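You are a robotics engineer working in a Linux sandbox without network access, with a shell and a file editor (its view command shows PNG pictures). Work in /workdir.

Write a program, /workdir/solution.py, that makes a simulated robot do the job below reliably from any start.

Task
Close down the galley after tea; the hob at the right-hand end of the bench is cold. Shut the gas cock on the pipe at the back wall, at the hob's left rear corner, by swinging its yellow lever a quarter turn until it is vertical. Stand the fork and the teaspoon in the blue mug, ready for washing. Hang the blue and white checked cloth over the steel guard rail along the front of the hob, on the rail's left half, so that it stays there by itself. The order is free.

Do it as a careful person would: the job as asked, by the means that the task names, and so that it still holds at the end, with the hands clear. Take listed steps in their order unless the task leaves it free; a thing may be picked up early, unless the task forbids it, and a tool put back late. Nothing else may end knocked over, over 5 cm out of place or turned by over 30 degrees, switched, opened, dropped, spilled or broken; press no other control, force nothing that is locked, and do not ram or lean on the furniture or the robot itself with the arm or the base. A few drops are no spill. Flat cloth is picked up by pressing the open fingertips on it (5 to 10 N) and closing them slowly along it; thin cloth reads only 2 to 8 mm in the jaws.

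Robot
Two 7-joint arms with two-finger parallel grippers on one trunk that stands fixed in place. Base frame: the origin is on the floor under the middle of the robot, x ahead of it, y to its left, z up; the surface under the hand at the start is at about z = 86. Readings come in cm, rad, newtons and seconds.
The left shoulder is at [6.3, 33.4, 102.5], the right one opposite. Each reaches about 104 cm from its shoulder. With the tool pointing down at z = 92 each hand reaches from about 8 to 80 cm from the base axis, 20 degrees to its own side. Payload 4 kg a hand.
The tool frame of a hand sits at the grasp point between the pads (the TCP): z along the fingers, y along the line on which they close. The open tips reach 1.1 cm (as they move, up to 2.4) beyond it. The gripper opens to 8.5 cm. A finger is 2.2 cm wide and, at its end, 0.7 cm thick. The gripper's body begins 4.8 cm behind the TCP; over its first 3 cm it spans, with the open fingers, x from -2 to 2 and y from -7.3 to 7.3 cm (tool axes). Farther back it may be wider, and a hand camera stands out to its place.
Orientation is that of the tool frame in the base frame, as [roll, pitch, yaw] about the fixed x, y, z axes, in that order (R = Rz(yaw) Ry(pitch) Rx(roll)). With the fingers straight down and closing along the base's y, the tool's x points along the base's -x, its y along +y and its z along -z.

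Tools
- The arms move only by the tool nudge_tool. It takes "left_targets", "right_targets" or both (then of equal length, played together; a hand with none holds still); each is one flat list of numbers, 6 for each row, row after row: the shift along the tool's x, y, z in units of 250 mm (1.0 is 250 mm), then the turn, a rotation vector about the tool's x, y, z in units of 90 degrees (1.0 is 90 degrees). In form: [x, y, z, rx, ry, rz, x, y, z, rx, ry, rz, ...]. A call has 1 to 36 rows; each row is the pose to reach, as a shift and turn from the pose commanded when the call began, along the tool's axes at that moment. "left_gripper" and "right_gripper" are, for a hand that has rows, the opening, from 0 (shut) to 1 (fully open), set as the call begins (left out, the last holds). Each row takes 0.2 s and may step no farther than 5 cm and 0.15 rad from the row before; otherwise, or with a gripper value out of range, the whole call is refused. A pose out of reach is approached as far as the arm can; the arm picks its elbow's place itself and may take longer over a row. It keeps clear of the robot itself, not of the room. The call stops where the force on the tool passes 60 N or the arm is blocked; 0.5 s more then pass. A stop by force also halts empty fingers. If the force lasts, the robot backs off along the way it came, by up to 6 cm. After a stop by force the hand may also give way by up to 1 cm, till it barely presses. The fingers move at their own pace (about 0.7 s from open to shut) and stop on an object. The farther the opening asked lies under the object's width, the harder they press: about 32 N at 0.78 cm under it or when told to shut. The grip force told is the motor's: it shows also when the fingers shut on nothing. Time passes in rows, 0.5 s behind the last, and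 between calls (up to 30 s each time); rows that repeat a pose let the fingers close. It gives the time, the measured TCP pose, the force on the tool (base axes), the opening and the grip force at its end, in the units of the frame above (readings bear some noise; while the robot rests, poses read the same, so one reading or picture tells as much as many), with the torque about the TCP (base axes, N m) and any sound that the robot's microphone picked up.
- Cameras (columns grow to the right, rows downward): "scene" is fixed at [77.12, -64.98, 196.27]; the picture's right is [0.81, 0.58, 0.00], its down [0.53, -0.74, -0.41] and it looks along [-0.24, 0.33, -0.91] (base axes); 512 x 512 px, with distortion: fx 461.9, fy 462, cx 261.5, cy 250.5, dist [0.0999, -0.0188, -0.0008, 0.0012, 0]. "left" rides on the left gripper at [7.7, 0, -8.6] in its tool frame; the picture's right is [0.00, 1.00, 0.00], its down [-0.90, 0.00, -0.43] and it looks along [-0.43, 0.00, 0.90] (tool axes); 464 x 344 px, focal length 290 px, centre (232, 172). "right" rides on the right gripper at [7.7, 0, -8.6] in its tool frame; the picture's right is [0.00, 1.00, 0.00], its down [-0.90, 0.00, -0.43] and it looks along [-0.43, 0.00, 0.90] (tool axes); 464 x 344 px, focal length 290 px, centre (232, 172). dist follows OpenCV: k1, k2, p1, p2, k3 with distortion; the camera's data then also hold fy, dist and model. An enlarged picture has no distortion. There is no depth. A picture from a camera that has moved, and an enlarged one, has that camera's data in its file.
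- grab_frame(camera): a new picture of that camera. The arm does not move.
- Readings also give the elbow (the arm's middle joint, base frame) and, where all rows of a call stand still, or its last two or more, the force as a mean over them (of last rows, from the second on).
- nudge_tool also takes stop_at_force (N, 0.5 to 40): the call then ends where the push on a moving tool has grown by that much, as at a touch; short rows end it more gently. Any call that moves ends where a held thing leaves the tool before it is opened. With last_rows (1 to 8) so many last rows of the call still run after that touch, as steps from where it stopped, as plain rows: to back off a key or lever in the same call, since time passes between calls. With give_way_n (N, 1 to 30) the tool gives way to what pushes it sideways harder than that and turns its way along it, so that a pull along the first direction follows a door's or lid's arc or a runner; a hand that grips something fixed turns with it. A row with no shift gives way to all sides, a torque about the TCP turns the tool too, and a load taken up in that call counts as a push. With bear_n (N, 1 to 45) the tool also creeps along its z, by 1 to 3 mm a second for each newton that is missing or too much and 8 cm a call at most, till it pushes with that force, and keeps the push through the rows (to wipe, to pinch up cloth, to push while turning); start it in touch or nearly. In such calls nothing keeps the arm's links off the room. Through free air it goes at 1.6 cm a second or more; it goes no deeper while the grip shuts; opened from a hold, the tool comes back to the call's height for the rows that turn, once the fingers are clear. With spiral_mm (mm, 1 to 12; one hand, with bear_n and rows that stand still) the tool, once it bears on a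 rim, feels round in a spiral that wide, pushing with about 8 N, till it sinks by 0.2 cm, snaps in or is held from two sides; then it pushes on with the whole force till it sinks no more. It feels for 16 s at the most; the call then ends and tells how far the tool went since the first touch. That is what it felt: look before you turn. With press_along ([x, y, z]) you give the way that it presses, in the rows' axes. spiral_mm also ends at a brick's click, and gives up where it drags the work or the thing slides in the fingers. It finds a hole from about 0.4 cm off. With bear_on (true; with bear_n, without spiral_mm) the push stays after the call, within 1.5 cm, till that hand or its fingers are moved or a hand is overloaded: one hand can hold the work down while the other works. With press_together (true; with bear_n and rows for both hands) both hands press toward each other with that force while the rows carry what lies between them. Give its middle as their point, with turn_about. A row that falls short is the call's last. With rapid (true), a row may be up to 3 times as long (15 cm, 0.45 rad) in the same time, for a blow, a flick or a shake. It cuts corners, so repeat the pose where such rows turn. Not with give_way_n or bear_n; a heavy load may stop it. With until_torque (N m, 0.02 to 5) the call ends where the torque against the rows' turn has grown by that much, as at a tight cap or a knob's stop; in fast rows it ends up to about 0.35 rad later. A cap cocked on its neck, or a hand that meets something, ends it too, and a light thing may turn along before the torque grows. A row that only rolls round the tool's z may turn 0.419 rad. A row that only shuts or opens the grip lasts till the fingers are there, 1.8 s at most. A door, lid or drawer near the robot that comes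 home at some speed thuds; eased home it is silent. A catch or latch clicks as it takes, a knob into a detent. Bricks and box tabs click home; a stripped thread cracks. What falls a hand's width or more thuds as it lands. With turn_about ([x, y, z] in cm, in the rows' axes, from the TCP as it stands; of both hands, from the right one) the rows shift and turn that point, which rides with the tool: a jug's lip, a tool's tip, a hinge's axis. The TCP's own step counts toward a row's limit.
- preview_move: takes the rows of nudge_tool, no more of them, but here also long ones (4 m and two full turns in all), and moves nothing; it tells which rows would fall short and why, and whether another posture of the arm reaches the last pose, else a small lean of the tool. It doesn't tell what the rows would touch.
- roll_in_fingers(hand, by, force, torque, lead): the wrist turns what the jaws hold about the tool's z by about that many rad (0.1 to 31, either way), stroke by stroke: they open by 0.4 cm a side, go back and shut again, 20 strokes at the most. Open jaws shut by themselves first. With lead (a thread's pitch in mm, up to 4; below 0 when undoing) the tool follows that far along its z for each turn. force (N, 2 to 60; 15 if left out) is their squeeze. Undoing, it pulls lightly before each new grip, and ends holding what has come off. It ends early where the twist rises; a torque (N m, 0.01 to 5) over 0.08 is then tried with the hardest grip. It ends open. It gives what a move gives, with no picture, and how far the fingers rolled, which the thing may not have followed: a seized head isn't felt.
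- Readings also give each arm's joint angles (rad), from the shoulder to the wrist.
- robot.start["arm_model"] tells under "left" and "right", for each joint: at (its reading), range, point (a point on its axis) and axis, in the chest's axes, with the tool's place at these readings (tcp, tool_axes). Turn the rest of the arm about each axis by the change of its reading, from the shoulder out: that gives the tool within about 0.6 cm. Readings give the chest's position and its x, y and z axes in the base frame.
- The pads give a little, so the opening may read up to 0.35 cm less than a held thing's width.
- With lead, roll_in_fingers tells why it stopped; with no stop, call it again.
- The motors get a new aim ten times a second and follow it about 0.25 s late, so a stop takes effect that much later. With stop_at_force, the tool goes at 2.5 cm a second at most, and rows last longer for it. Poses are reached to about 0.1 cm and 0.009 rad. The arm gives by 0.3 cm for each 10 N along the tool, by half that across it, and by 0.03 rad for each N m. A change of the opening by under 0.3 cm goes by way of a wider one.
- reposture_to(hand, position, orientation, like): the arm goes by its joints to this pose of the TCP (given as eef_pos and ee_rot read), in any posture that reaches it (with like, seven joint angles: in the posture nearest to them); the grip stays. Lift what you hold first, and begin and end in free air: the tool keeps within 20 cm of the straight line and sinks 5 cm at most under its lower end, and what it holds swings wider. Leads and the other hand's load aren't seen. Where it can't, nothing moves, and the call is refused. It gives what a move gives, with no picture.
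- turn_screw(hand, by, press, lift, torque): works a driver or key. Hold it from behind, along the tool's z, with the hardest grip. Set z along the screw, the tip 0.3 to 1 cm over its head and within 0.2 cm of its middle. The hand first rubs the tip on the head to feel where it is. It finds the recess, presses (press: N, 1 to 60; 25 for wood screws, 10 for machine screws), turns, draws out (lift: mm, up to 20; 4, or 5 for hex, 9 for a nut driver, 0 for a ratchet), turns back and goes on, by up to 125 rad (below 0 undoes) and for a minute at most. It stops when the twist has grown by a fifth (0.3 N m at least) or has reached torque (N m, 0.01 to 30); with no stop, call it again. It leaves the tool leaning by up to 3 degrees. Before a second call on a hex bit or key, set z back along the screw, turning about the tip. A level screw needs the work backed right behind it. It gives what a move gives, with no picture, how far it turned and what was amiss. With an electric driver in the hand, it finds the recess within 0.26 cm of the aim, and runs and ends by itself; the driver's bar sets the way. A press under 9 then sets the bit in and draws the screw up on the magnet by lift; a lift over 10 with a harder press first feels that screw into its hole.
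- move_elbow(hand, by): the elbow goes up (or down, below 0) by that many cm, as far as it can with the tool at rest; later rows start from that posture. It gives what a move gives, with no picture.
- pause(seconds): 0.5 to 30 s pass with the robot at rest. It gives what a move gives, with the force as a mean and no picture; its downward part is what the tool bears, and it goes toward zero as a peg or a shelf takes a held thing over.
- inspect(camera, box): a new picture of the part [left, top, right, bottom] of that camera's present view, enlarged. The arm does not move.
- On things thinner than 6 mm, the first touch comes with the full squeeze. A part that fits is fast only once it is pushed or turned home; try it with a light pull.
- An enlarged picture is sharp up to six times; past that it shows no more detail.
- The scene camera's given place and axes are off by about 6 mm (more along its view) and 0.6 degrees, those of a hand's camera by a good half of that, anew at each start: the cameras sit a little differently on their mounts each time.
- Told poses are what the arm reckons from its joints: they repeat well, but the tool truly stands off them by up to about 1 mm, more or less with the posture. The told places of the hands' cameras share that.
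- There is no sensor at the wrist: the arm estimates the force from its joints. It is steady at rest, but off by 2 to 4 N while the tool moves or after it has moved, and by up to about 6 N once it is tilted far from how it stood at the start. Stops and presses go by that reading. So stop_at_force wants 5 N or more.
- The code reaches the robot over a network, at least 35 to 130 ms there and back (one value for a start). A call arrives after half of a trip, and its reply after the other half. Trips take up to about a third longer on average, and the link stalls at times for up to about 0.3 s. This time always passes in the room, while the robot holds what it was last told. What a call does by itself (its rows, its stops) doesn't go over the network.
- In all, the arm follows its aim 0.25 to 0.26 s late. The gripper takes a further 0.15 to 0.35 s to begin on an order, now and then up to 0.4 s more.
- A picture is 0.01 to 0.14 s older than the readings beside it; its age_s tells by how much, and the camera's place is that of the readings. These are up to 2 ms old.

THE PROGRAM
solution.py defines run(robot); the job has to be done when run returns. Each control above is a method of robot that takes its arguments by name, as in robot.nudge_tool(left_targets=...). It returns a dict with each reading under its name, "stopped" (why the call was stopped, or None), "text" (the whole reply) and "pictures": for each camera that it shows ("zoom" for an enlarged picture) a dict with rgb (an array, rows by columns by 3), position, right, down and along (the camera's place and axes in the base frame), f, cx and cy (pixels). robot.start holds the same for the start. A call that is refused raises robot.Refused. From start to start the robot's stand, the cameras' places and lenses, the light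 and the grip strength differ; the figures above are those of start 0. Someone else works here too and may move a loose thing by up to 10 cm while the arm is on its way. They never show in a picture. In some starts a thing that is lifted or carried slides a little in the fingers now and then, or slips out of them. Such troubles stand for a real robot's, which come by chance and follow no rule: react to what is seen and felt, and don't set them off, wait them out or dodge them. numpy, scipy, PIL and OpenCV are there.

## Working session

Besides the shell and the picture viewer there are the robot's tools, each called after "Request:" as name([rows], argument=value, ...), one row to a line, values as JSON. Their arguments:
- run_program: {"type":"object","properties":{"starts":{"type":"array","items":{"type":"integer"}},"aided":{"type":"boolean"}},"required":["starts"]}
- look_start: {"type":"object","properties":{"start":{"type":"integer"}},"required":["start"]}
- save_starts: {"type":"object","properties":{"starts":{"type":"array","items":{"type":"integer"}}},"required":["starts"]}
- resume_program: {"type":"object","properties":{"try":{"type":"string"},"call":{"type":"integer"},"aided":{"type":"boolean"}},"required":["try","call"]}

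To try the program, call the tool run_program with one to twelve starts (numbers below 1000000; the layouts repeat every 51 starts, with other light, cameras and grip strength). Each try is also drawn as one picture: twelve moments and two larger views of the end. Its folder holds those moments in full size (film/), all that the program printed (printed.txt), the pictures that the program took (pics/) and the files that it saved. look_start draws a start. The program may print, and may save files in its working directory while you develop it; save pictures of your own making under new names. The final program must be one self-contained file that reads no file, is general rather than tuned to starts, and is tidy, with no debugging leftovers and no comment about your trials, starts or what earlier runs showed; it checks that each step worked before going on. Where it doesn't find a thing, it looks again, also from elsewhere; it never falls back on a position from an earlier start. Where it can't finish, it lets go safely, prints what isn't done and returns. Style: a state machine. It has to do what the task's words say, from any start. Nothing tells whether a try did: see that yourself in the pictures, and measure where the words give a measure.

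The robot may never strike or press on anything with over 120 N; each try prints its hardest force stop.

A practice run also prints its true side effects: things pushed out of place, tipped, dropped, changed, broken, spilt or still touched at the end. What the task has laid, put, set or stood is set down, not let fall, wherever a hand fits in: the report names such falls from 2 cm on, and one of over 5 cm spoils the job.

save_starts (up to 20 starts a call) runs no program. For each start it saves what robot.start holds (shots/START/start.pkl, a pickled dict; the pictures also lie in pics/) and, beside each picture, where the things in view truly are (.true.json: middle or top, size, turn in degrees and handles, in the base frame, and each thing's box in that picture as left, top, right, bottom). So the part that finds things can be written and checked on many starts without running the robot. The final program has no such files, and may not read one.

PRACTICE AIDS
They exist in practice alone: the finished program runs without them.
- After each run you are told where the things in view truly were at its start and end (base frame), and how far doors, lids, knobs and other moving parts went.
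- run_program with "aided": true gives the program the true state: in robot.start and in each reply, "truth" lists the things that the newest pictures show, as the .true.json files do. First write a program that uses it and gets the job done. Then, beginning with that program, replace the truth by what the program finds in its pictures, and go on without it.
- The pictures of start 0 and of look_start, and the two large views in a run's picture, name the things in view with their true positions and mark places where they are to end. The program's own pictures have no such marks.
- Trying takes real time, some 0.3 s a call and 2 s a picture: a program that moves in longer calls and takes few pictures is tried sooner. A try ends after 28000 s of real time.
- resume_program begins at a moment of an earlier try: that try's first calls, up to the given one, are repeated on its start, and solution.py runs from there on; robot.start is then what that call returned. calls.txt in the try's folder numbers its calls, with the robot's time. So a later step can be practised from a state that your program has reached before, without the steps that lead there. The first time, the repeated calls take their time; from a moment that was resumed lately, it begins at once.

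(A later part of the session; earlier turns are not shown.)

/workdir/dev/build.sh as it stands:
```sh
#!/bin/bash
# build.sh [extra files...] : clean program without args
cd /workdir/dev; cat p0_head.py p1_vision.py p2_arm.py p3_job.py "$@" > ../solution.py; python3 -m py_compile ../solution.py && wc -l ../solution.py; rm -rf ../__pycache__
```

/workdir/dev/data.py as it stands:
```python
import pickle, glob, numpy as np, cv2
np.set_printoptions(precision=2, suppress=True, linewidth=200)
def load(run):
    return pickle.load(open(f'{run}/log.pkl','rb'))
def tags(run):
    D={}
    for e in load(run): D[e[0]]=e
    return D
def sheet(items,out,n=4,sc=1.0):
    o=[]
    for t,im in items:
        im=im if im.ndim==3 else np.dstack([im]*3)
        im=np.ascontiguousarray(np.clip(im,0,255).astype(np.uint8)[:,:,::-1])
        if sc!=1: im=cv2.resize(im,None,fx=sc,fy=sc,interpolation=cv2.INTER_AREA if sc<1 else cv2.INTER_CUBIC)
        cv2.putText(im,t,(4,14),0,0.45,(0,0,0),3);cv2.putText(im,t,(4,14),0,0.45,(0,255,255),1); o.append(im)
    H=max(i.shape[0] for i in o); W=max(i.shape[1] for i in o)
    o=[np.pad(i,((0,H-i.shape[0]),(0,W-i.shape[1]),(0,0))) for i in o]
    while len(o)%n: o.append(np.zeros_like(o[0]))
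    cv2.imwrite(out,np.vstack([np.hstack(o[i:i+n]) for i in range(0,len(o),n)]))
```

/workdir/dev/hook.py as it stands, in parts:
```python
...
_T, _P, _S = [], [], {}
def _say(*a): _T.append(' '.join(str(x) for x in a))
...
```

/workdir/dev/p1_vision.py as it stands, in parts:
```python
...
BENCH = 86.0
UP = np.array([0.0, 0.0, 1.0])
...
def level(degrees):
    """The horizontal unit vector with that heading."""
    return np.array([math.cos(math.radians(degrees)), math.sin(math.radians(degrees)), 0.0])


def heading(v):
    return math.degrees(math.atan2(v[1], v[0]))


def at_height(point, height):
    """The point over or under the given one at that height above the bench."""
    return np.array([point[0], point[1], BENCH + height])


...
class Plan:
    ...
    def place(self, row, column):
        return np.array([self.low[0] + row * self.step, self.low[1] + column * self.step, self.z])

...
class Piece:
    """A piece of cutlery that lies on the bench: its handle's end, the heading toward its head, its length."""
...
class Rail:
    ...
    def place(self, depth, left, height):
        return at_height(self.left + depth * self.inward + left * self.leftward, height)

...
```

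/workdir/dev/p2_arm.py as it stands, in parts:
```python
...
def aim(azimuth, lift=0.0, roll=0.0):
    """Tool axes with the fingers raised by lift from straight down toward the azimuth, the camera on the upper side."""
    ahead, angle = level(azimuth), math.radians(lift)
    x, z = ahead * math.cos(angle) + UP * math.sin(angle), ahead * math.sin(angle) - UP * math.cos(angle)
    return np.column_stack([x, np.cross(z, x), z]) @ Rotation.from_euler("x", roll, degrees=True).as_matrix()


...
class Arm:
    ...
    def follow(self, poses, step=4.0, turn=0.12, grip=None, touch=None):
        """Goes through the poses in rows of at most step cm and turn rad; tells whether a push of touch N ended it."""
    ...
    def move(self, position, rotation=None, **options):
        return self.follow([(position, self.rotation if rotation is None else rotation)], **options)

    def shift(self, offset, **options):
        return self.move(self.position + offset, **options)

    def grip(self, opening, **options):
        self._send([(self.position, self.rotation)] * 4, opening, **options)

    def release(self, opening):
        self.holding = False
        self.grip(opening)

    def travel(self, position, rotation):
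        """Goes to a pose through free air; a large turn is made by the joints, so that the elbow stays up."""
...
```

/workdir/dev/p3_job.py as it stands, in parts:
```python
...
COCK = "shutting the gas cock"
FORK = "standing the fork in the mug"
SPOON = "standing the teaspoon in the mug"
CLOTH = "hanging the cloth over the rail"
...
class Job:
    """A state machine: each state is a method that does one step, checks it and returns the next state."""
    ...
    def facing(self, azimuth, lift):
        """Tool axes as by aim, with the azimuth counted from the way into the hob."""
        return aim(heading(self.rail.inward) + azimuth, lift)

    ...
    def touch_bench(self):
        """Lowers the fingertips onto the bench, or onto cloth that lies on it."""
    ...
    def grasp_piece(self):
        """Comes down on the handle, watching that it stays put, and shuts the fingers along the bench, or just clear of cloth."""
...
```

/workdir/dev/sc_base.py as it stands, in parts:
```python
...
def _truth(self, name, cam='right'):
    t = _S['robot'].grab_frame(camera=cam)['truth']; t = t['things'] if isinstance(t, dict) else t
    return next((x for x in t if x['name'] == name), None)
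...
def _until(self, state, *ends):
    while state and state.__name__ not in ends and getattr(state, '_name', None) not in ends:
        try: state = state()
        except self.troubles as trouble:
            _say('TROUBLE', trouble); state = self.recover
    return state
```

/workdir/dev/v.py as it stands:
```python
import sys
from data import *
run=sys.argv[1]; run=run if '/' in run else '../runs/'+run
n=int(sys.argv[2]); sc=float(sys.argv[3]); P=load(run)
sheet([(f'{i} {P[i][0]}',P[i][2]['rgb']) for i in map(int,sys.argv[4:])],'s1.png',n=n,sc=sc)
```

```bash
cd /workdir; awk '/t 114.7/,/t 135.2/' runs/018_start29/log.txt | cut -c1-110; awk '/t 150.7/,0' runs/018_start29/log.txt | grep "pic\|STATE grasp\|STATE find" | tr '\n' ' ' | sed 's/  */ /g' | cut -c1-900
```

```text
STATE grasp_piece t 114.7 call 54 
   nudge r [34.22, -14.63, 99.38] o 8.52 F [0.8, -2.0, 0.3] el 144.2  
   nudge r [34.2, -14.64, 99.41] o 3.4 F [1.2, -1.4, 0.1] el 144.2  
   nudge r [34.27, -14.67, 92.4] o 3.4 F [-0.5, -0.9, 0.9] el 143.49 {'stop_at_force': 10} 
  pic 11 right
     retrace_handle (array([ 34.98, -11.42]), np.float64(257.2)) 0.1s
     find_checks (31, array([ 29.08, -21.56]), array([46.08, -4.96])) 0.0s
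   nudge r [34.3, -14.42, 91.45] o 3.4 F [-0.5, -1.1, 1.1] el 143.31  
   nudge r [34.3, -14.4, 88.44] o 3.4 F [0.5, 0.5, 2.5] el 142.6 {'stop_at_force': 7} stopped in row 10 (right
   nudge r [34.3, -14.4, 88.77] o 3.4 F [0.7, 0.7, 1.6] el 142.71  
  pic 12 right
     retrace_handle (array([ 34.96, -11.28]), np.float64(257.3)) 0.1s
   nudge r [34.35, -14.37, 89.0] o 0.0 F [-0.3, 0.2, 5.6] el 142.7  
   nudge r [34.35, -14.36, 88.99] o 3.4 F [0.6, -1.4, 2.4] el 142.7  
STATE recover t 132.0 call 64 
   nudge r [34.32, -14.42, 93.77] o 3.4 F [0.8, -1.3, 0.4] el 143.61  
   nudge r [34.29, -14.47, 109.95] o 3.4 F [0.6, -1.1, 1.5] el 144.5  
STATE choose t 135.2 call 66 
STATE grasp_piece t 150.7 call 72 pic 15 right pic 16 right pic 17 right STATE find_piece t 175.4 call 88 standing the teaspoon in the mug pic 18 right pic 19 right STATE grasp_piece t 191.5 call 94 pic 20 right pic 21 right pic 22 right STATE find_piece t 217.2 call 110 standing the teaspoon in the mug pic 23 right pic 24 right STATE grasp_piece t 233.4 call 116 pic 25 right pic 26 right STATE find_piece t 252.7 call 128 standing the teaspoon in the mug pic 27 right pic 28 right pic 29 right pic 30 right pic 31 right pic 32 right pic 33 right 
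```

```bash
cd /workdir/dev; python3 v.py 018_start29 4 0.9 7 8 12 16 17 21 22 26 27 28 29 33; grep -n "o 0\.[0-9]* F" ../runs/018_start29/log.txt | awk -F'F ' '{print $1 $2}' | cut -c1-80 | sed -n '1p;7,9p;13,26p'
```

```text
25:   nudge r [30.99, -36.12, 88.49] o 0.84 [0.5, -2.5, 2.0] el 144.29  
35:   nudge r [31.26, -17.88, 104.02] o 0.0 [-0.3, -1.4, 0.5] el 144.61  
36:   nudge r [31.17, -17.93, 110.03] o 0.0 [0.8, -0.9, -1.6] el 144.5  
60:   nudge r [31.6, -17.27, 88.82] o 0.28 [0.0, -2.5, 3.6] el 143.2  
70:   nudge r [33.74, -17.13, 99.43] o 0.0 [0.4, 0.4, 0.7] el 144.39  
71:   nudge r [55.22, -15.04, 104.0] o 0.0 [0.7, -0.4, 0.8] el 142.11  
73:   nudge r [54.14, -16.38, 108.74] o 0.0 [-0.2, -0.5, 2.2] el 142.9  
74:   nudge r [54.19, -16.33, 110.06] o 0.0 [0.8, -0.2, 0.5] el 142.89  
98:   nudge r [34.35, -14.37, 89.0] o 0.0 [-0.3, 0.2, 5.6] el 142.7  
126:   nudge r [33.98, -14.54, 88.9] o 0.28 [-0.7, -2.4, 5.7] el 142.78  
127:   nudge r [33.95, -14.55, 92.69] o 0.28 [-1.4, -1.0, 0.3] el 143.61  
132:   nudge r [33.95, -14.55, 92.66] o 0.28 [-1.6, -0.8, 1.1] el 143.61  
133:   nudge r [34.04, -14.51, 88.93] o 0.28 [0.9, -0.2, 0.5] el 142.79 {'stop_a
161:   nudge r [34.91, -15.17, 88.82] o 0.28 [-1.4, -0.8, 0.8] el 142.7  
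162:   nudge r [34.89, -15.15, 92.84] o 0.28 [-0.6, -2.2, 0.2] el 143.49  
167:   nudge r [34.88, -15.16, 92.8] o 0.28 [-0.1, -2.0, 0.1] el 143.5  
168:   nudge r [34.96, -15.16, 88.75] o 0.28 [0.6, -3.0, 2.8] el 142.6 {'stop_at
196:   nudge r [35.81, -14.59, 89.23] o 0.28 [-2.0, -1.4, 6.5] el 142.5  
```

View /workdir/dev/s1.png

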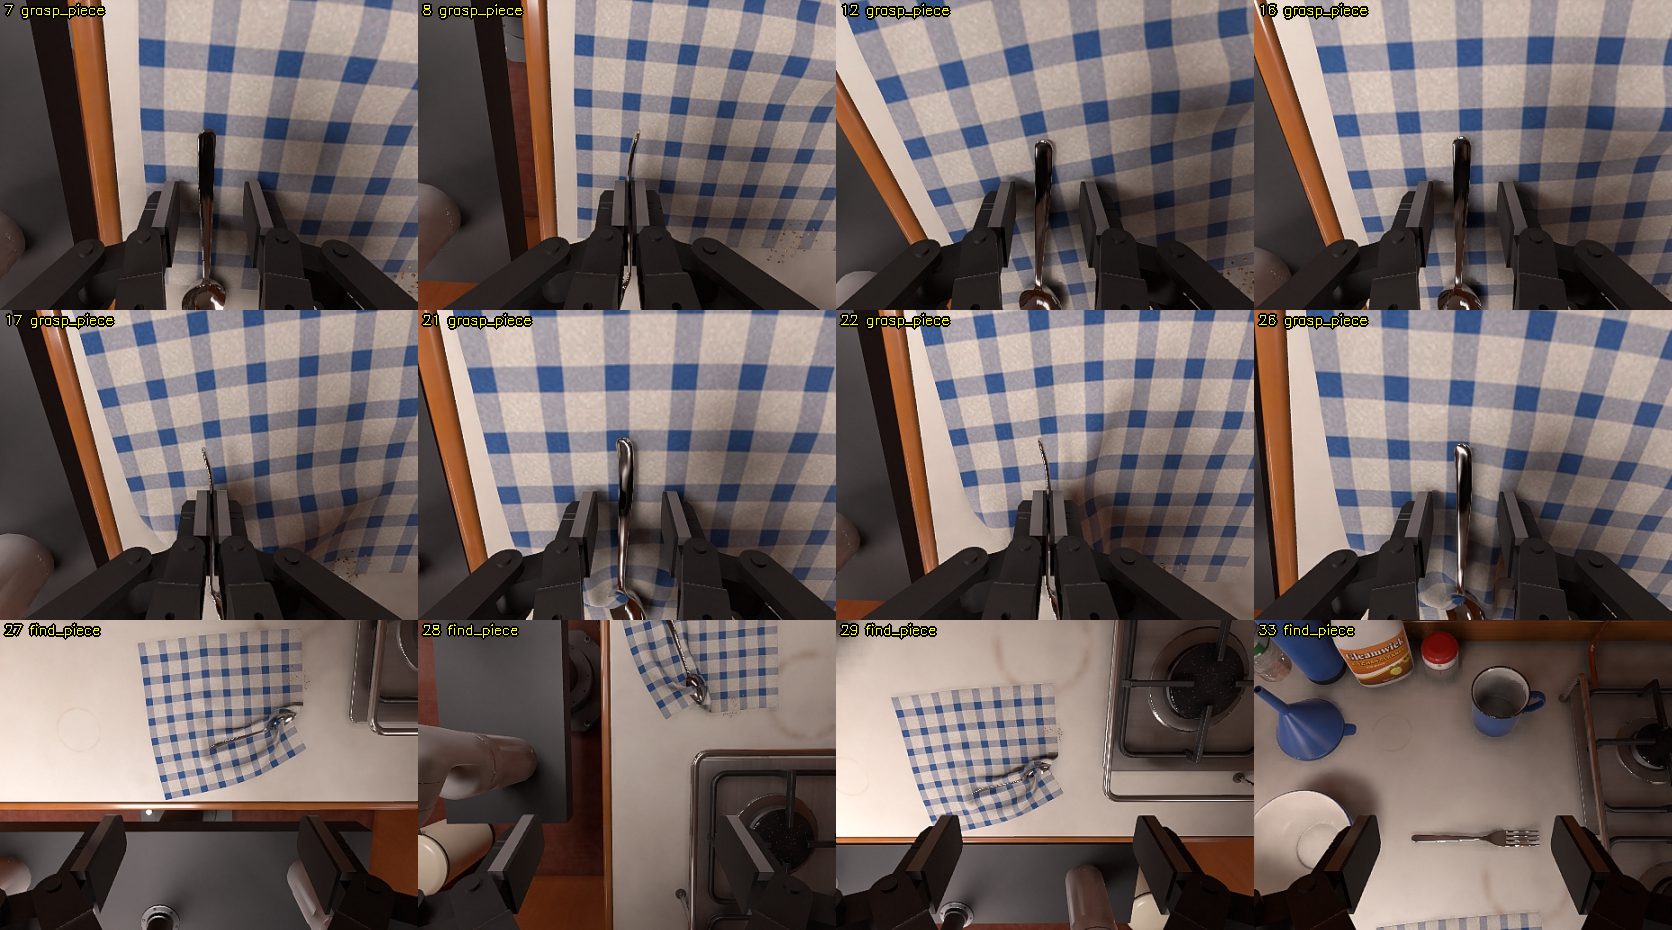

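```bash
cd /workdir
cat > dev/sc3.py <<'EOF'
def _FIRST(self):
    R = self.right; rng = np.random.default_rng(self.seed)
    self.left.travel(np.array([45, 28, BENCH + 32]), aim(0, 20))
    R.travel(self.rail.place(-9, -4, 30), self.facing(90, 20))
    self.chore = SPOON; self.tries[SPOON] = 1; self.last_seen[SPOON] = self.rail.place(-7, -8, 0)
    _until(self, self.find_piece, 'carry_piece', 'finish')
    home = np.array([34, -19 + self.dy, 0])
    for k, light in enumerate([0.085, 0.07, 0.055] * 5):
        try:
            R.move(at_height(R.position, 6.5)); R.move(at_height(home + rng.uniform(-1, 1, 3), 6.5), aim(90), step=3)
        except Slipped: _say('  slipped on the way')
        R.release(0.4)
        with suppress(Hindered): R.shift(UP)
        R.shift(6 * UP)
        t = _truth(self, 'teaspoon')
        if t is None: break
        off = (0.35, -0.35)[k % 2]
        u = level(t['yaw']); g = np.array(t['centre']) - u * 3.4 + off * np.cross(u, UP)
        R.move(at_height(g, 3.8), aim(heading(-u))); self.touch_bench(); R.shift(0.35 * UP); z = R.position[2]
        R.grip(0.2); R.grip(light); o1 = R.opening; dz = R.measured[0][2] - z
        try:
            R.shift(2.5 * UP, step=0.8); o2 = R.opening
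            R.grip(0); R.holding = True; R.shift(2 * UP)
        except (Slipped, Hindered) as e: o2 = -1
        tt = _S['robot'].grab_frame(camera='right')['truth']; tt = {x['name']: x for x in (tt['things'] if isinstance(tt, dict) else tt)}
        _say('RES light', light, 'off', off, 'tilt', t['tilt'], '-> o1', o1, 'dz %.2f' % dz, 'o2', o2, 'o3', R.opening, 'spoon', tt['teaspoon']['centre'][2], tt['teaspoon']['tilt'], 'cloth', tt['dish cloth']['centre'])
        R.holding = R.opening > 0.1
    return None
EOF
dev/build.sh hook.py sc_base.py sc3.py
```

```text
1386 ../solution.py
```

Request:
run_program(starts=[29,20], aided=true)

```text
start 29: the program ran to its end; ended at 304 s after 228 calls; force stops 0; side effects: none; picture: runs/019_start29/film.png
truly, at the start (base frame, cm): gas cock middle [94.4, -39.8, 105.0], turned to 90.0 degrees (shut 0.0, open 90.0); fork middle [63.0, -15.0, 87.1], turned -90.0 degrees; mug blue top [84.0, -19.0, 86.4], turned -90.0 degrees; teaspoon middle [31.0, -40.0, 86.7], turned -90.0 degrees; dish cloth middle [40.0, -12.9, 86.2], its own corners [[28.4, -0.9, 86.3], [28.2, -24.6, 86.1], [51.9, -24.3, 86.1], [51.9, -2.0, 86.1]], 97% lying open; cereal bowl middle [62.0, 8.5, 89.4], turned -90.0 degrees; kitchen scale tare button middle [54.4, 26.5, 87.9], slid to -0.0 (shut 0.0, open 0.2)
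truly, at the end (base frame, cm): gas cock middle [94.4, -39.8, 105.0], turned to 90.0 degrees (shut 0.0, open 90.0); fork middle [63.0, -15.0, 87.1], turned -90.0 degrees; mug blue top [84.0, -19.0, 86.4], turned -90.0 degrees; teaspoon middle [35.4, -15.4, 86.8], turned -66.0 degrees; dish cloth middle [40.0, -12.9, 86.2], its own corners [[28.4, -0.9, 86.3], [28.3, -24.6, 86.1], [51.9, -24.3, 86.1], [51.9, -2.0, 86.1]], 97% lying open; kitchen scale tare button middle [54.4, 26.5, 87.9], slid to -0.0 (shut 0.0, open 0.2); cereal bowl middle [62.0, 8.5, 89.4], turned -90.0 degrees; kitchen scale middle [63.0, 32.0, 86.9], turned -90.0 degrees; lid middle [94.0, 21.5, 107.0], turned -90.0 degrees; flask cup middle [94.0, 12.0, 109.2], turned -90.0 degrees; funnel middle [81.5, 12.0, 92.2], turned -90.0 degrees; spray bottle trigger middle [91.7, 4.4, 108.5], turned to -0.0 degrees (shut 0.0, open 20.0); measuring jug middle [43.0, 43.5, 93.2], turned -90.0 degrees; plastic cup middle [80.0, 43.5, 91.0], turned -90.0 degrees; water bottle middle [94.0, 21.5, 96.6], turned -90.0 degrees; vacuum flask middle [94.0, 12.0, 98.6], turned -90.0 degrees
truly, parts that move: gas cock turns from 0 (shut) to 90 (open) degrees: 90 at the start, 90 to 90 on the way, 90 at the end; kitchen scale tare button slides from 0 (shut) to 2 (open) mm: -0 at the start, -0 to -0 on the way, -0 at the end; spray bottle trigger turns from 0 (shut) to 20 (open) degrees: -0 at the start, -0 to -0 on the way, -0 at the end

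start 20: the program ran to its end; ended at 345 s after 236 calls; force stops 0; side effects: dish cloth is still touched; picture: runs/019_start20/film.png
truly, at the start (base frame, cm): gas cock middle [94.4, -39.7, 105.0], turned to 90.0 degrees (shut 0.0, open 90.0); fork middle [63.0, -15.0, 87.1], turned -90.0 degrees; mug blue top [84.0, -19.0, 86.4], turned -90.0 degrees; teaspoon middle [31.0, -40.0, 86.7], turned -90.0 degrees; dish cloth middle [40.0, -12.9, 86.2], its own corners [[28.4, -0.9, 86.3], [28.2, -24.6, 86.1], [51.9, -24.3, 86.1], [51.9, -2.0, 86.1]], 97% lying open; cereal bowl middle [62.0, 8.5, 89.4], turned -90.0 degrees; kitchen scale tare button middle [54.4, 26.5, 87.9], slid to -0.0 (shut 0.0, open 0.2)
truly, at the end (base frame, cm): gas cock middle [94.4, -39.7, 105.0], turned to 90.0 degrees (shut 0.0, open 90.0); fork middle [63.0, -15.0, 87.1], turned -90.0 degrees; mug blue top [84.0, -19.0, 86.4], turned -90.0 degrees; teaspoon middle [31.9, -15.7, 86.9], turned -127.0 degrees; dish cloth middle [36.9, -14.9, 86.5], its own corners [[31.4, -8.0, 86.2], [29.0, -20.6, 86.1], [42.0, -28.7, 86.6], [47.0, -5.3, 86.1]], 54% lying open; kitchen scale tare button middle [54.4, 26.5, 87.9], slid to -0.0 (shut 0.0, open 0.2); cereal bowl middle [62.0, 8.5, 89.4], turned -90.0 degrees; kitchen scale middle [63.0, 32.0, 86.9], turned -90.0 degrees; flask cup middle [94.0, 12.0, 109.2], turned -90.0 degrees; funnel middle [81.5, 12.0, 92.2], turned -90.0 degrees; spray bottle trigger middle [91.7, 4.4, 108.5], turned to -0.0 degrees (shut 0.0, open 20.0); measuring jug middle [43.0, 43.5, 93.2], turned -90.0 degrees; plastic cup middle [80.0, 43.5, 91.0], turned -90.0 degrees; water bottle middle [94.0, 21.5, 96.6], turned -90.0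 degrees; vacuum flask middle [94.0, 12.0, 98.6], turned -90.0 degrees; spray bottle middle [93.0, 1.0, 99.5], turned -70.0 degrees
truly, parts that move: gas cock turns from 0 (shut) to 90 (open) degrees: 90 at the start, 90 to 90 on the way, 90 at the end; kitchen scale tare button slides from 0 (shut) to 2 (open) mm: -0 at the start, -0 to -0 on the way, -0 at the end; spray bottle trigger turns from 0 (shut) to 20 (open) degrees: -0 at the start, -0 to -0 on the way, -0 at the end
```

```bash
cd /workdir; grep -h "RES\|slipped\|Error" runs/019*/log.txt
```

```text
RES light 0.085 off 0.35 tilt 8 -> o1 0.81 dz -0.01 o2 -1 o3 0.0 spoon 86.8 10 cloth [40.0, -12.9, 86.2]
RES light 0.07 off -0.35 tilt 10 -> o1 0.28 dz 0.05 o2 0.28 o3 0.28 spoon 91.5 87 cloth [39.7, -12.9, 86.2]
RES light 0.055 off 0.35 tilt 11 -> o1 0.76 dz 0.00 o2 0.76 o3 0.76 spoon 91.3 0 cloth [39.3, -13.2, 86.1]
RES light 0.085 off -0.35 tilt 11 -> o1 0.76 dz -0.01 o2 -1 o3 0.0 spoon 86.8 12 cloth [39.3, -13.1, 86.1]
RES light 0.07 off 0.35 tilt 12 -> o1 0.28 dz 0.13 o2 0.28 o3 0.28 spoon 91.4 93 cloth [39.4, -13.8, 86.8]
RES light 0.055 off -0.35 tilt 94 -> o1 0.28 dz 0.01 o2 0.28 o3 0.28 spoon 91.7 91 cloth [39.5, -13.8, 86.7]
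RES light 0.085 off 0.35 tilt 157 -> o1 0.84 dz 0.05 o2 -1 o3 0.59 spoon 86.8 178 cloth [38.9, -14.5, 86.2]
RES light 0.07 off -0.35 tilt 178 -> o1 0.84 dz 0.00 o2 0.84 o3 0.84 spoon 91.4 176 cloth [38.6, -14.9, 87.1]
RES light 0.055 off 0.35 tilt 161 -> o1 0.84 dz -0.02 o2 0.84 o3 0.84 spoon 91.4 164 cloth [37.5, -15.2, 87.7]
RES light 0.085 off -0.35 tilt 161 -> o1 0.48 dz -0.06 o2 0.48 o3 0.25 spoon 88.3 116 cloth [36.4, -14.9, 87.9]
RES light 0.07 off 0.35 tilt 160 -> o1 0.64 dz 0.05 o2 0.64 o3 0.64 spoon 88.5 132 cloth [36.6, -13.9, 87.3]
RES light 0.055 off -0.35 tilt 157 -> o1 0.56 dz -0.05 o2 -1 o3 0.45 spoon 87.2 45 cloth [36.3, -13.9, 86.7]
RES light 0.085 off 0.35 tilt 39 -> o1 0.59 dz -0.01 o2 0.56 o3 0.25 spoon 89.7 126 cloth [35.7, -13.7, 87.7]
RES light 0.07 off -0.35 tilt 162 -> o1 0.59 dz 0.03 o2 0.56 o3 0.56 spoon 90.5 89 cloth [37.3, -14.8, 87.9]
RES light 0.055 off 0.35 tilt 11 -> o1 0.45 dz -0.02 o2 -1 o3 0.45 spoon 86.9 18 cloth [36.9, -14.9, 86.5]
RES light 0.085 off 0.35 tilt 12 -> o1 0.76 dz -0.02 o2 -1 o3 0.0 spoon 86.8 13 cloth [40.0, -12.9, 86.2]
RES light 0.07 off -0.35 tilt 13 -> o1 0.76 dz -0.02 o2 -1 o3 0.6 spoon 86.8 9 cloth [40.0, -12.9, 86.2]
RES light 0.055 off 0.35 tilt 9 -> o1 0.76 dz 0.02 o2 -1 o3 0.4 spoon 86.8 11 cloth [40.0, -12.9, 86.2]
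RES light 0.085 off -0.35 tilt 11 -> o1 0.8 dz 0.01 o2 -1 o3 0.0 spoon 86.8 11 cloth [40.0, -12.9, 86.2]
RES light 0.07 off 0.35 tilt 11 -> o1 0.8 dz -0.05 o2 -1 o3 0.0 spoon 86.8 7 cloth [40.0, -12.9, 86.2]
RES light 0.055 off -0.35 tilt 7 -> o1 0.8 dz -0.03 o2 0.8 o3 0.8 spoon 91.3 6 cloth [40.0, -12.9, 86.2]
RES light 0.085 off 0.35 tilt 9 -> o1 0.76 dz -0.03 o2 -1 o3 0.0 spoon 86.8 10 cloth [40.0, -12.9, 86.2]
RES light 0.07 off -0.35 tilt 10 -> o1 0.76 dz 0.02 o2 -1 o3 0.6 spoon 86.8 11 cloth [40.0, -12.9, 86.2]
RES light 0.055 off 0.35 tilt 11 -> o1 0.76 dz -0.01 o2 -1 o3 0.4 spoon 86.8 11 cloth [40.0, -12.9, 86.2]
RES light 0.085 off -0.35 tilt 11 -> o1 0.8 dz 0.01 o2 -1 o3 0.0 spoon 86.8 12 cloth [40.0, -12.9, 86.2]
RES light 0.07 off 0.35 tilt 12 -> o1 0.76 dz 0.03 o2 -1 o3 0.0 spoon 86.8 10 cloth [40.0, -12.9, 86.2]
RES light 0.055 off -0.35 tilt 10 -> o1 0.36 dz -0.04 o2 -1 o3 0.0 spoon 86.8 11 cloth [40.0, -12.9, 86.2]
RES light 0.085 off 0.35 tilt 11 -> o1 0.8 dz -0.03 o2 -1 o3 0.0 spoon 86.8 15 cloth [40.0, -12.9, 86.2]
RES light 0.07 off -0.35 tilt 15 -> o1 0.76 dz -0.05 o2 -1 o3 0.6 spoon 86.8 10 cloth [40.0, -12.9, 86.2]
RES light 0.055 off 0.35 tilt 10 -> o1 0.76 dz -0.03 o2 -1 o3 0.4 spoon 86.8 11 cloth [40.0, -12.9, 86.2]
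```

```bash
cd /workdir; python3 - <<'EOF'
s=open('dev/sc3.py').read()
s=s.replace("enumerate([0.085, 0.07, 0.055] * 5)","enumerate([0.4] * 4 + [0.3] * 4 + [0.2] * 4)")
s=s.replace("- u * 3.4","- u * 0.6").replace("R.shift(0.35 * UP)","R.shift(light * UP)").replace("R.grip(0.2); R.grip(light);","R.grip(0);")
s=s.replace("""            R.shift(2.5 * UP, step=0.8); o2 = R.opening
            R.grip(0); R.holding = True; R.shift(2 * UP)""","""            R.holding = True; R.shift(4 * UP, step=1); o2 = R.opening""")
open('dev/sc3.py','w').write(s)
EOF
dev/build.sh hook.py sc_base.py sc3.py
```

```text
1385 ../solution.py
```

Request:
run_program(starts=[29,20], aided=true)

```text
start 29: the program ran to its end; ended at 294 s after 198 calls; force stops 0; side effects: none; picture: runs/020_start29/film.png
truly, at the start (base frame, cm): gas cock middle [94.4, -39.8, 105.0], turned to 90.0 degrees (shut 0.0, open 90.0); fork middle [63.0, -15.0, 87.1], turned -90.0 degrees; mug blue top [84.0, -19.0, 86.4], turned -90.0 degrees; teaspoon middle [31.0, -40.0, 86.7], turned -90.0 degrees; dish cloth middle [40.0, -12.9, 86.2], its own corners [[28.4, -0.9, 86.3], [28.2, -24.6, 86.1], [51.9, -24.3, 86.1], [51.9, -2.0, 86.1]], 97% lying open; cereal bowl middle [62.0, 8.5, 89.4], turned -90.0 degrees; kitchen scale tare button middle [54.4, 26.5, 87.9], slid to -0.0 (shut 0.0, open 0.2)
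truly, at the end (base frame, cm): gas cock middle [94.4, -37.0, 107.7], turned to -0.0 degrees (shut 0.0, open 90.0); fork middle [39.5, -19.0, 87.2], turned -123.0 degrees; mug blue top [84.0, -19.0, 86.4], turned -90.0 degrees; teaspoon middle [34.2, -13.6, 86.8], turned -81.0 degrees; dish cloth middle [39.8, -12.7, 86.1], its own corners [[28.0, -1.0, 86.3], [28.5, -24.8, 86.1], [51.8, -24.3, 86.1], [51.5, -1.0, 86.1]], 99% lying open; kitchen scale tare button middle [54.4, 26.5, 87.9], slid to -0.0 (shut 0.0, open 0.2); cereal bowl middle [62.0, 8.5, 89.4], turned -90.0 degrees; kitchen scale middle [63.0, 32.0, 86.9], turned -90.0 degrees; lid middle [94.0, 21.5, 107.0], turned -90.0 degrees; flask cup middle [94.0, 12.0, 109.2], turned -90.0 degrees; funnel middle [81.5, 12.0, 92.2], turned -90.0 degrees; spray bottle trigger middle [91.7, 4.4, 108.5], turned to -0.0 degrees (shut 0.0, open 20.0); measuring jug middle [43.0, 43.5, 93.2], turned -90.0 degrees; plastic cup middle [80.0, 43.5, 91.0], turned -90.0 degrees; water bottle middle [94.0, 21.5, 96.6], turned -90.0 degrees; vacuum flask middle [94.0, 12.0, 98.6], turned -90.0 degrees
truly, parts that move: gas cock turns from 0 (shut) to 90 (open) degrees: 90 at the start, -0 to 90 on the way, -0 at the end; kitchen scale tare button slides from 0 (shut) to 2 (open) mm: -0 at the start, -0 to -0 on the way, -0 at the end; spray bottle trigger turns from 0 (shut) to 20 (open) degrees: -0 at the start, -0 to -0 on the way, -0 at the end; galley light switch turns from 0 (shut) to 40 (open) degrees: 0 at the start, 0 to 0 on the way, 0 at the end; water pump switch turns from 0 (shut) to 40 (open) degrees: 40 at the start, 40 to 40 on the way, 40 at the end; dial turns from 0 (shut) to 355 (open) degrees: 0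 at the start, 0 to 0 on the way, 0 at the end

start 20: the program ran to its end; ended at 197 s after 161 calls; force stops 0; side effects: spoon is still touched; picture: runs/020_start20/film.png
truly, at the start (base frame, cm): gas cock middle [94.4, -39.7, 105.0], turned to 90.0 degrees (shut 0.0, open 90.0); fork middle [63.0, -15.0, 87.1], turned -90.0 degrees; mug blue top [84.0, -19.0, 86.4], turned -90.0 degrees; teaspoon middle [31.0, -40.0, 86.7], turned -90.0 degrees; dish cloth middle [40.0, -12.9, 86.2], its own corners [[28.4, -0.9, 86.3], [28.2, -24.6, 86.1], [51.9, -24.3, 86.1], [51.9, -2.0, 86.1]], 97% lying open; cereal bowl middle [62.0, 8.5, 89.4], turned -90.0 degrees; kitchen scale tare button middle [54.4, 26.5, 87.9], slid to -0.0 (shut 0.0, open 0.2)
truly, at the end (base frame, cm): gas cock middle [94.4, -39.7, 105.0], turned to 90.0 degrees (shut 0.0, open 90.0); fork middle [63.0, -15.0, 87.1], turned -90.0 degrees; mug blue top [84.0, -19.0, 86.4], turned -90.0 degrees; teaspoon middle [34.6, -13.5, 90.9], turned -91.0 degrees; dish cloth middle [40.0, -12.8, 86.2], its own corners [[28.3, -0.9, 86.3], [28.2, -24.6, 86.1], [51.9, -24.3, 86.1], [51.9, -1.9, 86.1]], 98% lying open; kitchen scale tare button middle [54.4, 26.5, 87.9], slid to -0.0 (shut 0.0, open 0.2); cereal bowl middle [62.0, 8.5, 89.4], turned -90.0 degrees; kitchen scale middle [63.0, 32.0, 86.9], turned -90.0 degrees; flask cup middle [94.0, 12.0, 109.2], turned -90.0 degrees; funnel middle [81.5, 12.0, 92.2], turned -90.0 degrees; spray bottle trigger middle [91.7, 4.4, 108.5], turned to -0.0 degrees (shut 0.0, open 20.0); measuring jug middle [43.0, 43.5, 93.2], turned -90.0 degrees; plastic cup middle [80.0, 43.5, 91.0], turned -90.0 degrees; water bottle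 middle [94.0, 21.5, 96.6], turned -90.0 degrees; vacuum flask middle [94.0, 12.0, 98.6], turned -90.0 degrees; spray bottle middle [93.0, 1.0, 99.5], turned -70.0 degrees
truly, parts that move: gas cock turns from 0 (shut) to 90 (open) degrees: 90 at the start, 90 to 90 on the way, 90 at the end; kitchen scale tare button slides from 0 (shut) to 2 (open) mm: -0 at the start, -0 to -0 on the way, -0 at the end; spray bottle trigger turns from 0 (shut) to 20 (open) degrees: -0 at the start, -0 to -0 on the way, -0 at the end
```

```bash
cd /workdir; grep -h "RES\|slipped\|Error" runs/020*/log.txt
```

```text
RES light 0.4 off 0.35 tilt 15 -> o1 0.67 dz 0.01 o2 0.67 o3 0.67 spoon 90.9 18 cloth [40.0, -12.9, 86.2]
RES light 0.4 off -0.35 tilt 10 -> o1 0.67 dz -0.01 o2 0.67 o3 0.67 spoon 90.8 12 cloth [40.0, -12.9, 86.2]
RES light 0.4 off 0.35 tilt 8 -> o1 0.67 dz -0.04 o2 0.67 o3 0.67 spoon 90.8 15 cloth [40.0, -12.9, 86.2]
RES light 0.4 off -0.35 tilt 6 -> o1 0.67 dz -0.03 o2 0.67 o3 0.67 spoon 90.8 10 cloth [40.0, -12.9, 86.2]
RES light 0.3 off 0.35 tilt 16 -> o1 0.67 dz 0.03 o2 0.67 o3 0.67 spoon 90.8 18 cloth [40.0, -12.9, 86.2]
RES light 0.3 off -0.35 tilt 9 -> o1 0.67 dz 0.05 o2 0.67 o3 0.67 spoon 90.8 12 cloth [40.0, -12.9, 86.2]
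RES light 0.3 off 0.35 tilt 8 -> o1 0.67 dz -0.05 o2 0.67 o3 0.67 spoon 90.8 1 cloth [40.0, -12.9, 86.2]
RES light 0.3 off -0.35 tilt 4 -> o1 0.67 dz -0.04 o2 0.67 o3 0.67 spoon 90.8 10 cloth [40.0, -12.9, 86.2]
RES light 0.2 off 0.35 tilt 10 -> o1 0.67 dz -0.02 o2 0.67 o3 0.67 spoon 90.8 17 cloth [40.0, -12.9, 86.2]
RES light 0.2 off -0.35 tilt 10 -> o1 0.67 dz -0.04 o2 0.67 o3 0.67 spoon 90.9 12 cloth [40.0, -12.8, 86.2]
RES light 0.2 off 0.35 tilt 16 -> o1 0.67 dz -0.01 o2 0.67 o3 0.67 spoon 90.8 17 cloth [40.0, -12.8, 86.2]
RES light 0.2 off -0.35 tilt 11 -> o1 0.67 dz -0.07 o2 0.67 o3 0.67 spoon 90.9 12 cloth [40.0, -12.8, 86.2]
TROUBLE the thing slipped out of the fingers
RES light 0.4 off 0.35 tilt 175 -> o1 0.0 dz 0.05 o2 -1 o3 0.0 spoon 86.5 175 cloth [40.0, -12.9, 86.2]
RES light 0.4 off -0.35 tilt 175 -> o1 0.0 dz 0.06 o2 -1 o3 0.0 spoon 86.5 175 cloth [40.0, -12.9, 86.2]
RES light 0.4 off 0.35 tilt 175 -> o1 0.0 dz 0.03 o2 -1 o3 0.0 spoon 86.5 175 cloth [40.0, -12.9, 86.2]
RES light 0.4 off -0.35 tilt 175 -> o1 0.0 dz 0.07 o2 -1 o3 0.0 spoon 86.5 175 cloth [40.0, -12.9, 86.2]
RES light 0.3 off 0.35 tilt 175 -> o1 0.0 dz 0.08 o2 -1 o3 0.0 spoon 86.5 175 cloth [40.0, -12.9, 86.2]
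RES light 0.3 off -0.35 tilt 175 -> o1 0.68 dz 0.00 o2 0.68 o3 0.68 spoon 90.5 170 cloth [40.0, -12.9, 86.2]
RES light 0.3 off 0.35 tilt 4 -> o1 0.68 dz -0.01 o2 0.68 o3 0.68 spoon 90.9 6 cloth [40.0, -12.9, 86.2]
RES light 0.3 off -0.35 tilt 11 -> o1 0.0 dz 0.12 o2 -1 o3 0.0 spoon 86.8 5 cloth [40.0, -12.9, 86.2]
RES light 0.2 off 0.35 tilt 5 -> o1 0.0 dz 0.19 o2 -1 o3 0.0 spoon 86.8 13 cloth [40.0, -12.9, 86.2]
RES light 0.2 off -0.35 tilt 13 -> o1 0.56 dz -0.03 o2 0.56 o3 0.56 spoon 90.8 6 cloth [40.0, -12.9, 86.2]
RES light 0.2 off 0.35 tilt 10 -> o1 0.6 dz 0.02 o2 -1 o3 0.0 spoon 86.8 16 cloth [40.0, -12.9, 86.2]
RES light 0.2 off -0.35 tilt 16 -> o1 0.64 dz -0.05 o2 -1 o3 0.0 spoon 86.8 6 cloth [39.8, -12.7, 86.1]
```

```bash
cd /workdir; awk '/STATE grasp_piece/,/STATE choose/' runs/020_start29/log.txt | head -18 | cut -c1-150; awk '/STATE grasp_piece/,/STATE carry/' runs/019_start29/log.txt | head -14 | cut -c1-150;
```

```text
STATE grasp_piece t 34.5 call 8 
   nudge r [30.14, -36.46, 99.36] o 8.52 F [-0.5, 0.9, 1.7] el 144.09  
   nudge r [30.14, -36.45, 99.39] o 3.44 F [-0.5, 1.0, 1.1] el 144.12  
   nudge r [30.6, -36.39, 92.36] o 3.44 F [0.3, -0.9, 0.8] el 144.61 {'stop_at_force': 10} 
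  pic 2 right
     retrace_handle (array([ 31.07, -33.13]), np.float64(270.5)) 0.1s
     find_checks 0 0.0s
   nudge r [30.63, -36.22, 91.39] o 3.44 F [-0.1, -1.8, 1.5] el 144.6  
   nudge r [30.97, -36.25, 88.44] o 3.44 F [0.2, -1.9, 2.1] el 144.31 {'stop_at_force': 7} stopped in row 9 (right hand): TOUCH
  pic 3 right
     retrace_handle (array([ 30.97, -33.  ]), np.float64(271.4)) 0.1s
   nudge r [30.97, -36.24, 88.49] o 0.88 F [-0.4, -1.0, 3.8] el 144.43  
   nudge r [30.71, -36.25, 91.45] o 0.0 F [-1.1, -1.7, 1.5] el 144.62  stopped in row 5 (right hand): the held thing left the tool
TROUBLE the thing slipped out of the fingers
STATE recover t 49.9 call 17 
   nudge r [30.34, -36.26, 96.46] o 0.0 F [1.0, -1.5, 1.1] el 144.4  
   nudge r [30.31, -36.3, 110.02] o 0.0 F [1.7, -1.1, -0.1] el 143.6  
STATE choose t 53.0 call 19 
STATE grasp_piece t 34.9 call 8 
   nudge r [30.22, -36.48, 99.33] o 8.52 F [0.1, 0.2, 0.1] el 144.21  
   nudge r [30.21, -36.47, 99.33] o 3.44 F [0.4, 0.1, 0.5] el 144.21  
   nudge r [30.7, -36.38, 92.41] o 3.44 F [0.5, -1.8, 1.1] el 144.6 {'stop_at_force': 10} 
  pic 2 right
     retrace_handle (array([ 31.07, -33.08]), np.float64(270.8)) 0.1s
     find_checks 0 0.0s
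   nudge r [30.73, -36.2, 91.34] o 3.44 F [1.7, -3.1, 1.3] el 144.52  
   nudge r [30.94, -36.21, 88.44] o 3.44 F [-0.5, -1.1, 1.3] el 144.29 {'stop_at_force': 7} stopped in row 9 (right hand): TOUCH
  pic 3 right
     retrace_handle (array([ 30.99, -32.95]), np.float64(271.0)) 0.1s
   nudge r [30.94, -36.21, 88.47] o 0.88 F [-0.1, -2.3, 1.5] el 144.39  
   nudge r [30.6, -36.14, 92.43] o 0.88 F [-0.2, -1.1, 0.5] el 144.6  
   nudge r [30.63, -36.16, 92.45] o 0.88 F [0.1, -1.2, 0.6] el 144.6  
```

```bash
cd /workdir
cat > dev/sc4.py <<'EOF'
_gp = Job.grasp_pose
def _gp1(self):
    L = self.piece.length; self.piece.length = _S['stub'] + 10.6
    np_clip = np.clip
    try:
        np.clip = lambda v, a, b: v if (a, b) == (2.8, 5.0) else np_clip(v, a, b)
        return _gp(self)
    finally: self.piece.length = L; np.clip = np_clip
Job.grasp_pose = _gp1
def _FIRST(self):
    R = self.right; rng = np.random.default_rng(self.seed)
    self.left.travel(np.array([45, 28, BENCH + 32]), aim(0, 20))
    R.travel(self.rail.place(-9, -4, 30), self.facing(90, 20))
    self.done = {COCK, FORK, CLOTH}; self.chore = SPOON; self.last_seen[SPOON] = self.rail.place(-7, -8, 0)
    state = self.find_piece
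    for k in range(20):
        _S['stub'] = stub = (3.4, 6.3, 6.3, 3.4)[k % 4]
        self.tries[SPOON] = 1
        state = _until(self, state, 'grasp_piece', 'finish')
        if state.__name__ == 'finish': break
        t = _truth(self, 'teaspoon'); stage = 'lift'; o = None
        home = np.array([31, -46 + self.dy + 7 - stub, 0])
        try:
            state = self.grasp_piece(); o = R.opening
            if state.__name__ == 'carry_piece':
                stage = 'carry'
                R.follow([(at_height(home + [0, y, 0], h), aim(90)) for y, h in ((0, 6.5), (6, 7), (-3, 6.5), (6, 7), (0, 6.5))], step=2)
                stage = 'hold'; R.grip(0); R.grip(0); stage = 'down'
                R.move(at_height(home, 2.6), step=0.7); stage = 'ok'; o2 = R.opening
                R.release(0.4)
                with suppress(Hindered): R.shift(UP)
                R.shift(14 * UP, grip=1.0)
                self.piece = Piece(at_height(home + [0, stub, 0], 0.8), -90, 14); state = self.hover_over_piece
            else: stage = 'nograsp'
        except self.troubles as e:
            state = self.recover
        _say('RES stub', stub, 'tilt', t and t['tilt'], 'open', o, stage)
    return None
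EOF
dev/build.sh hook.py sc_base.py sc4.py
```

```text
1396 ../solution.py
```

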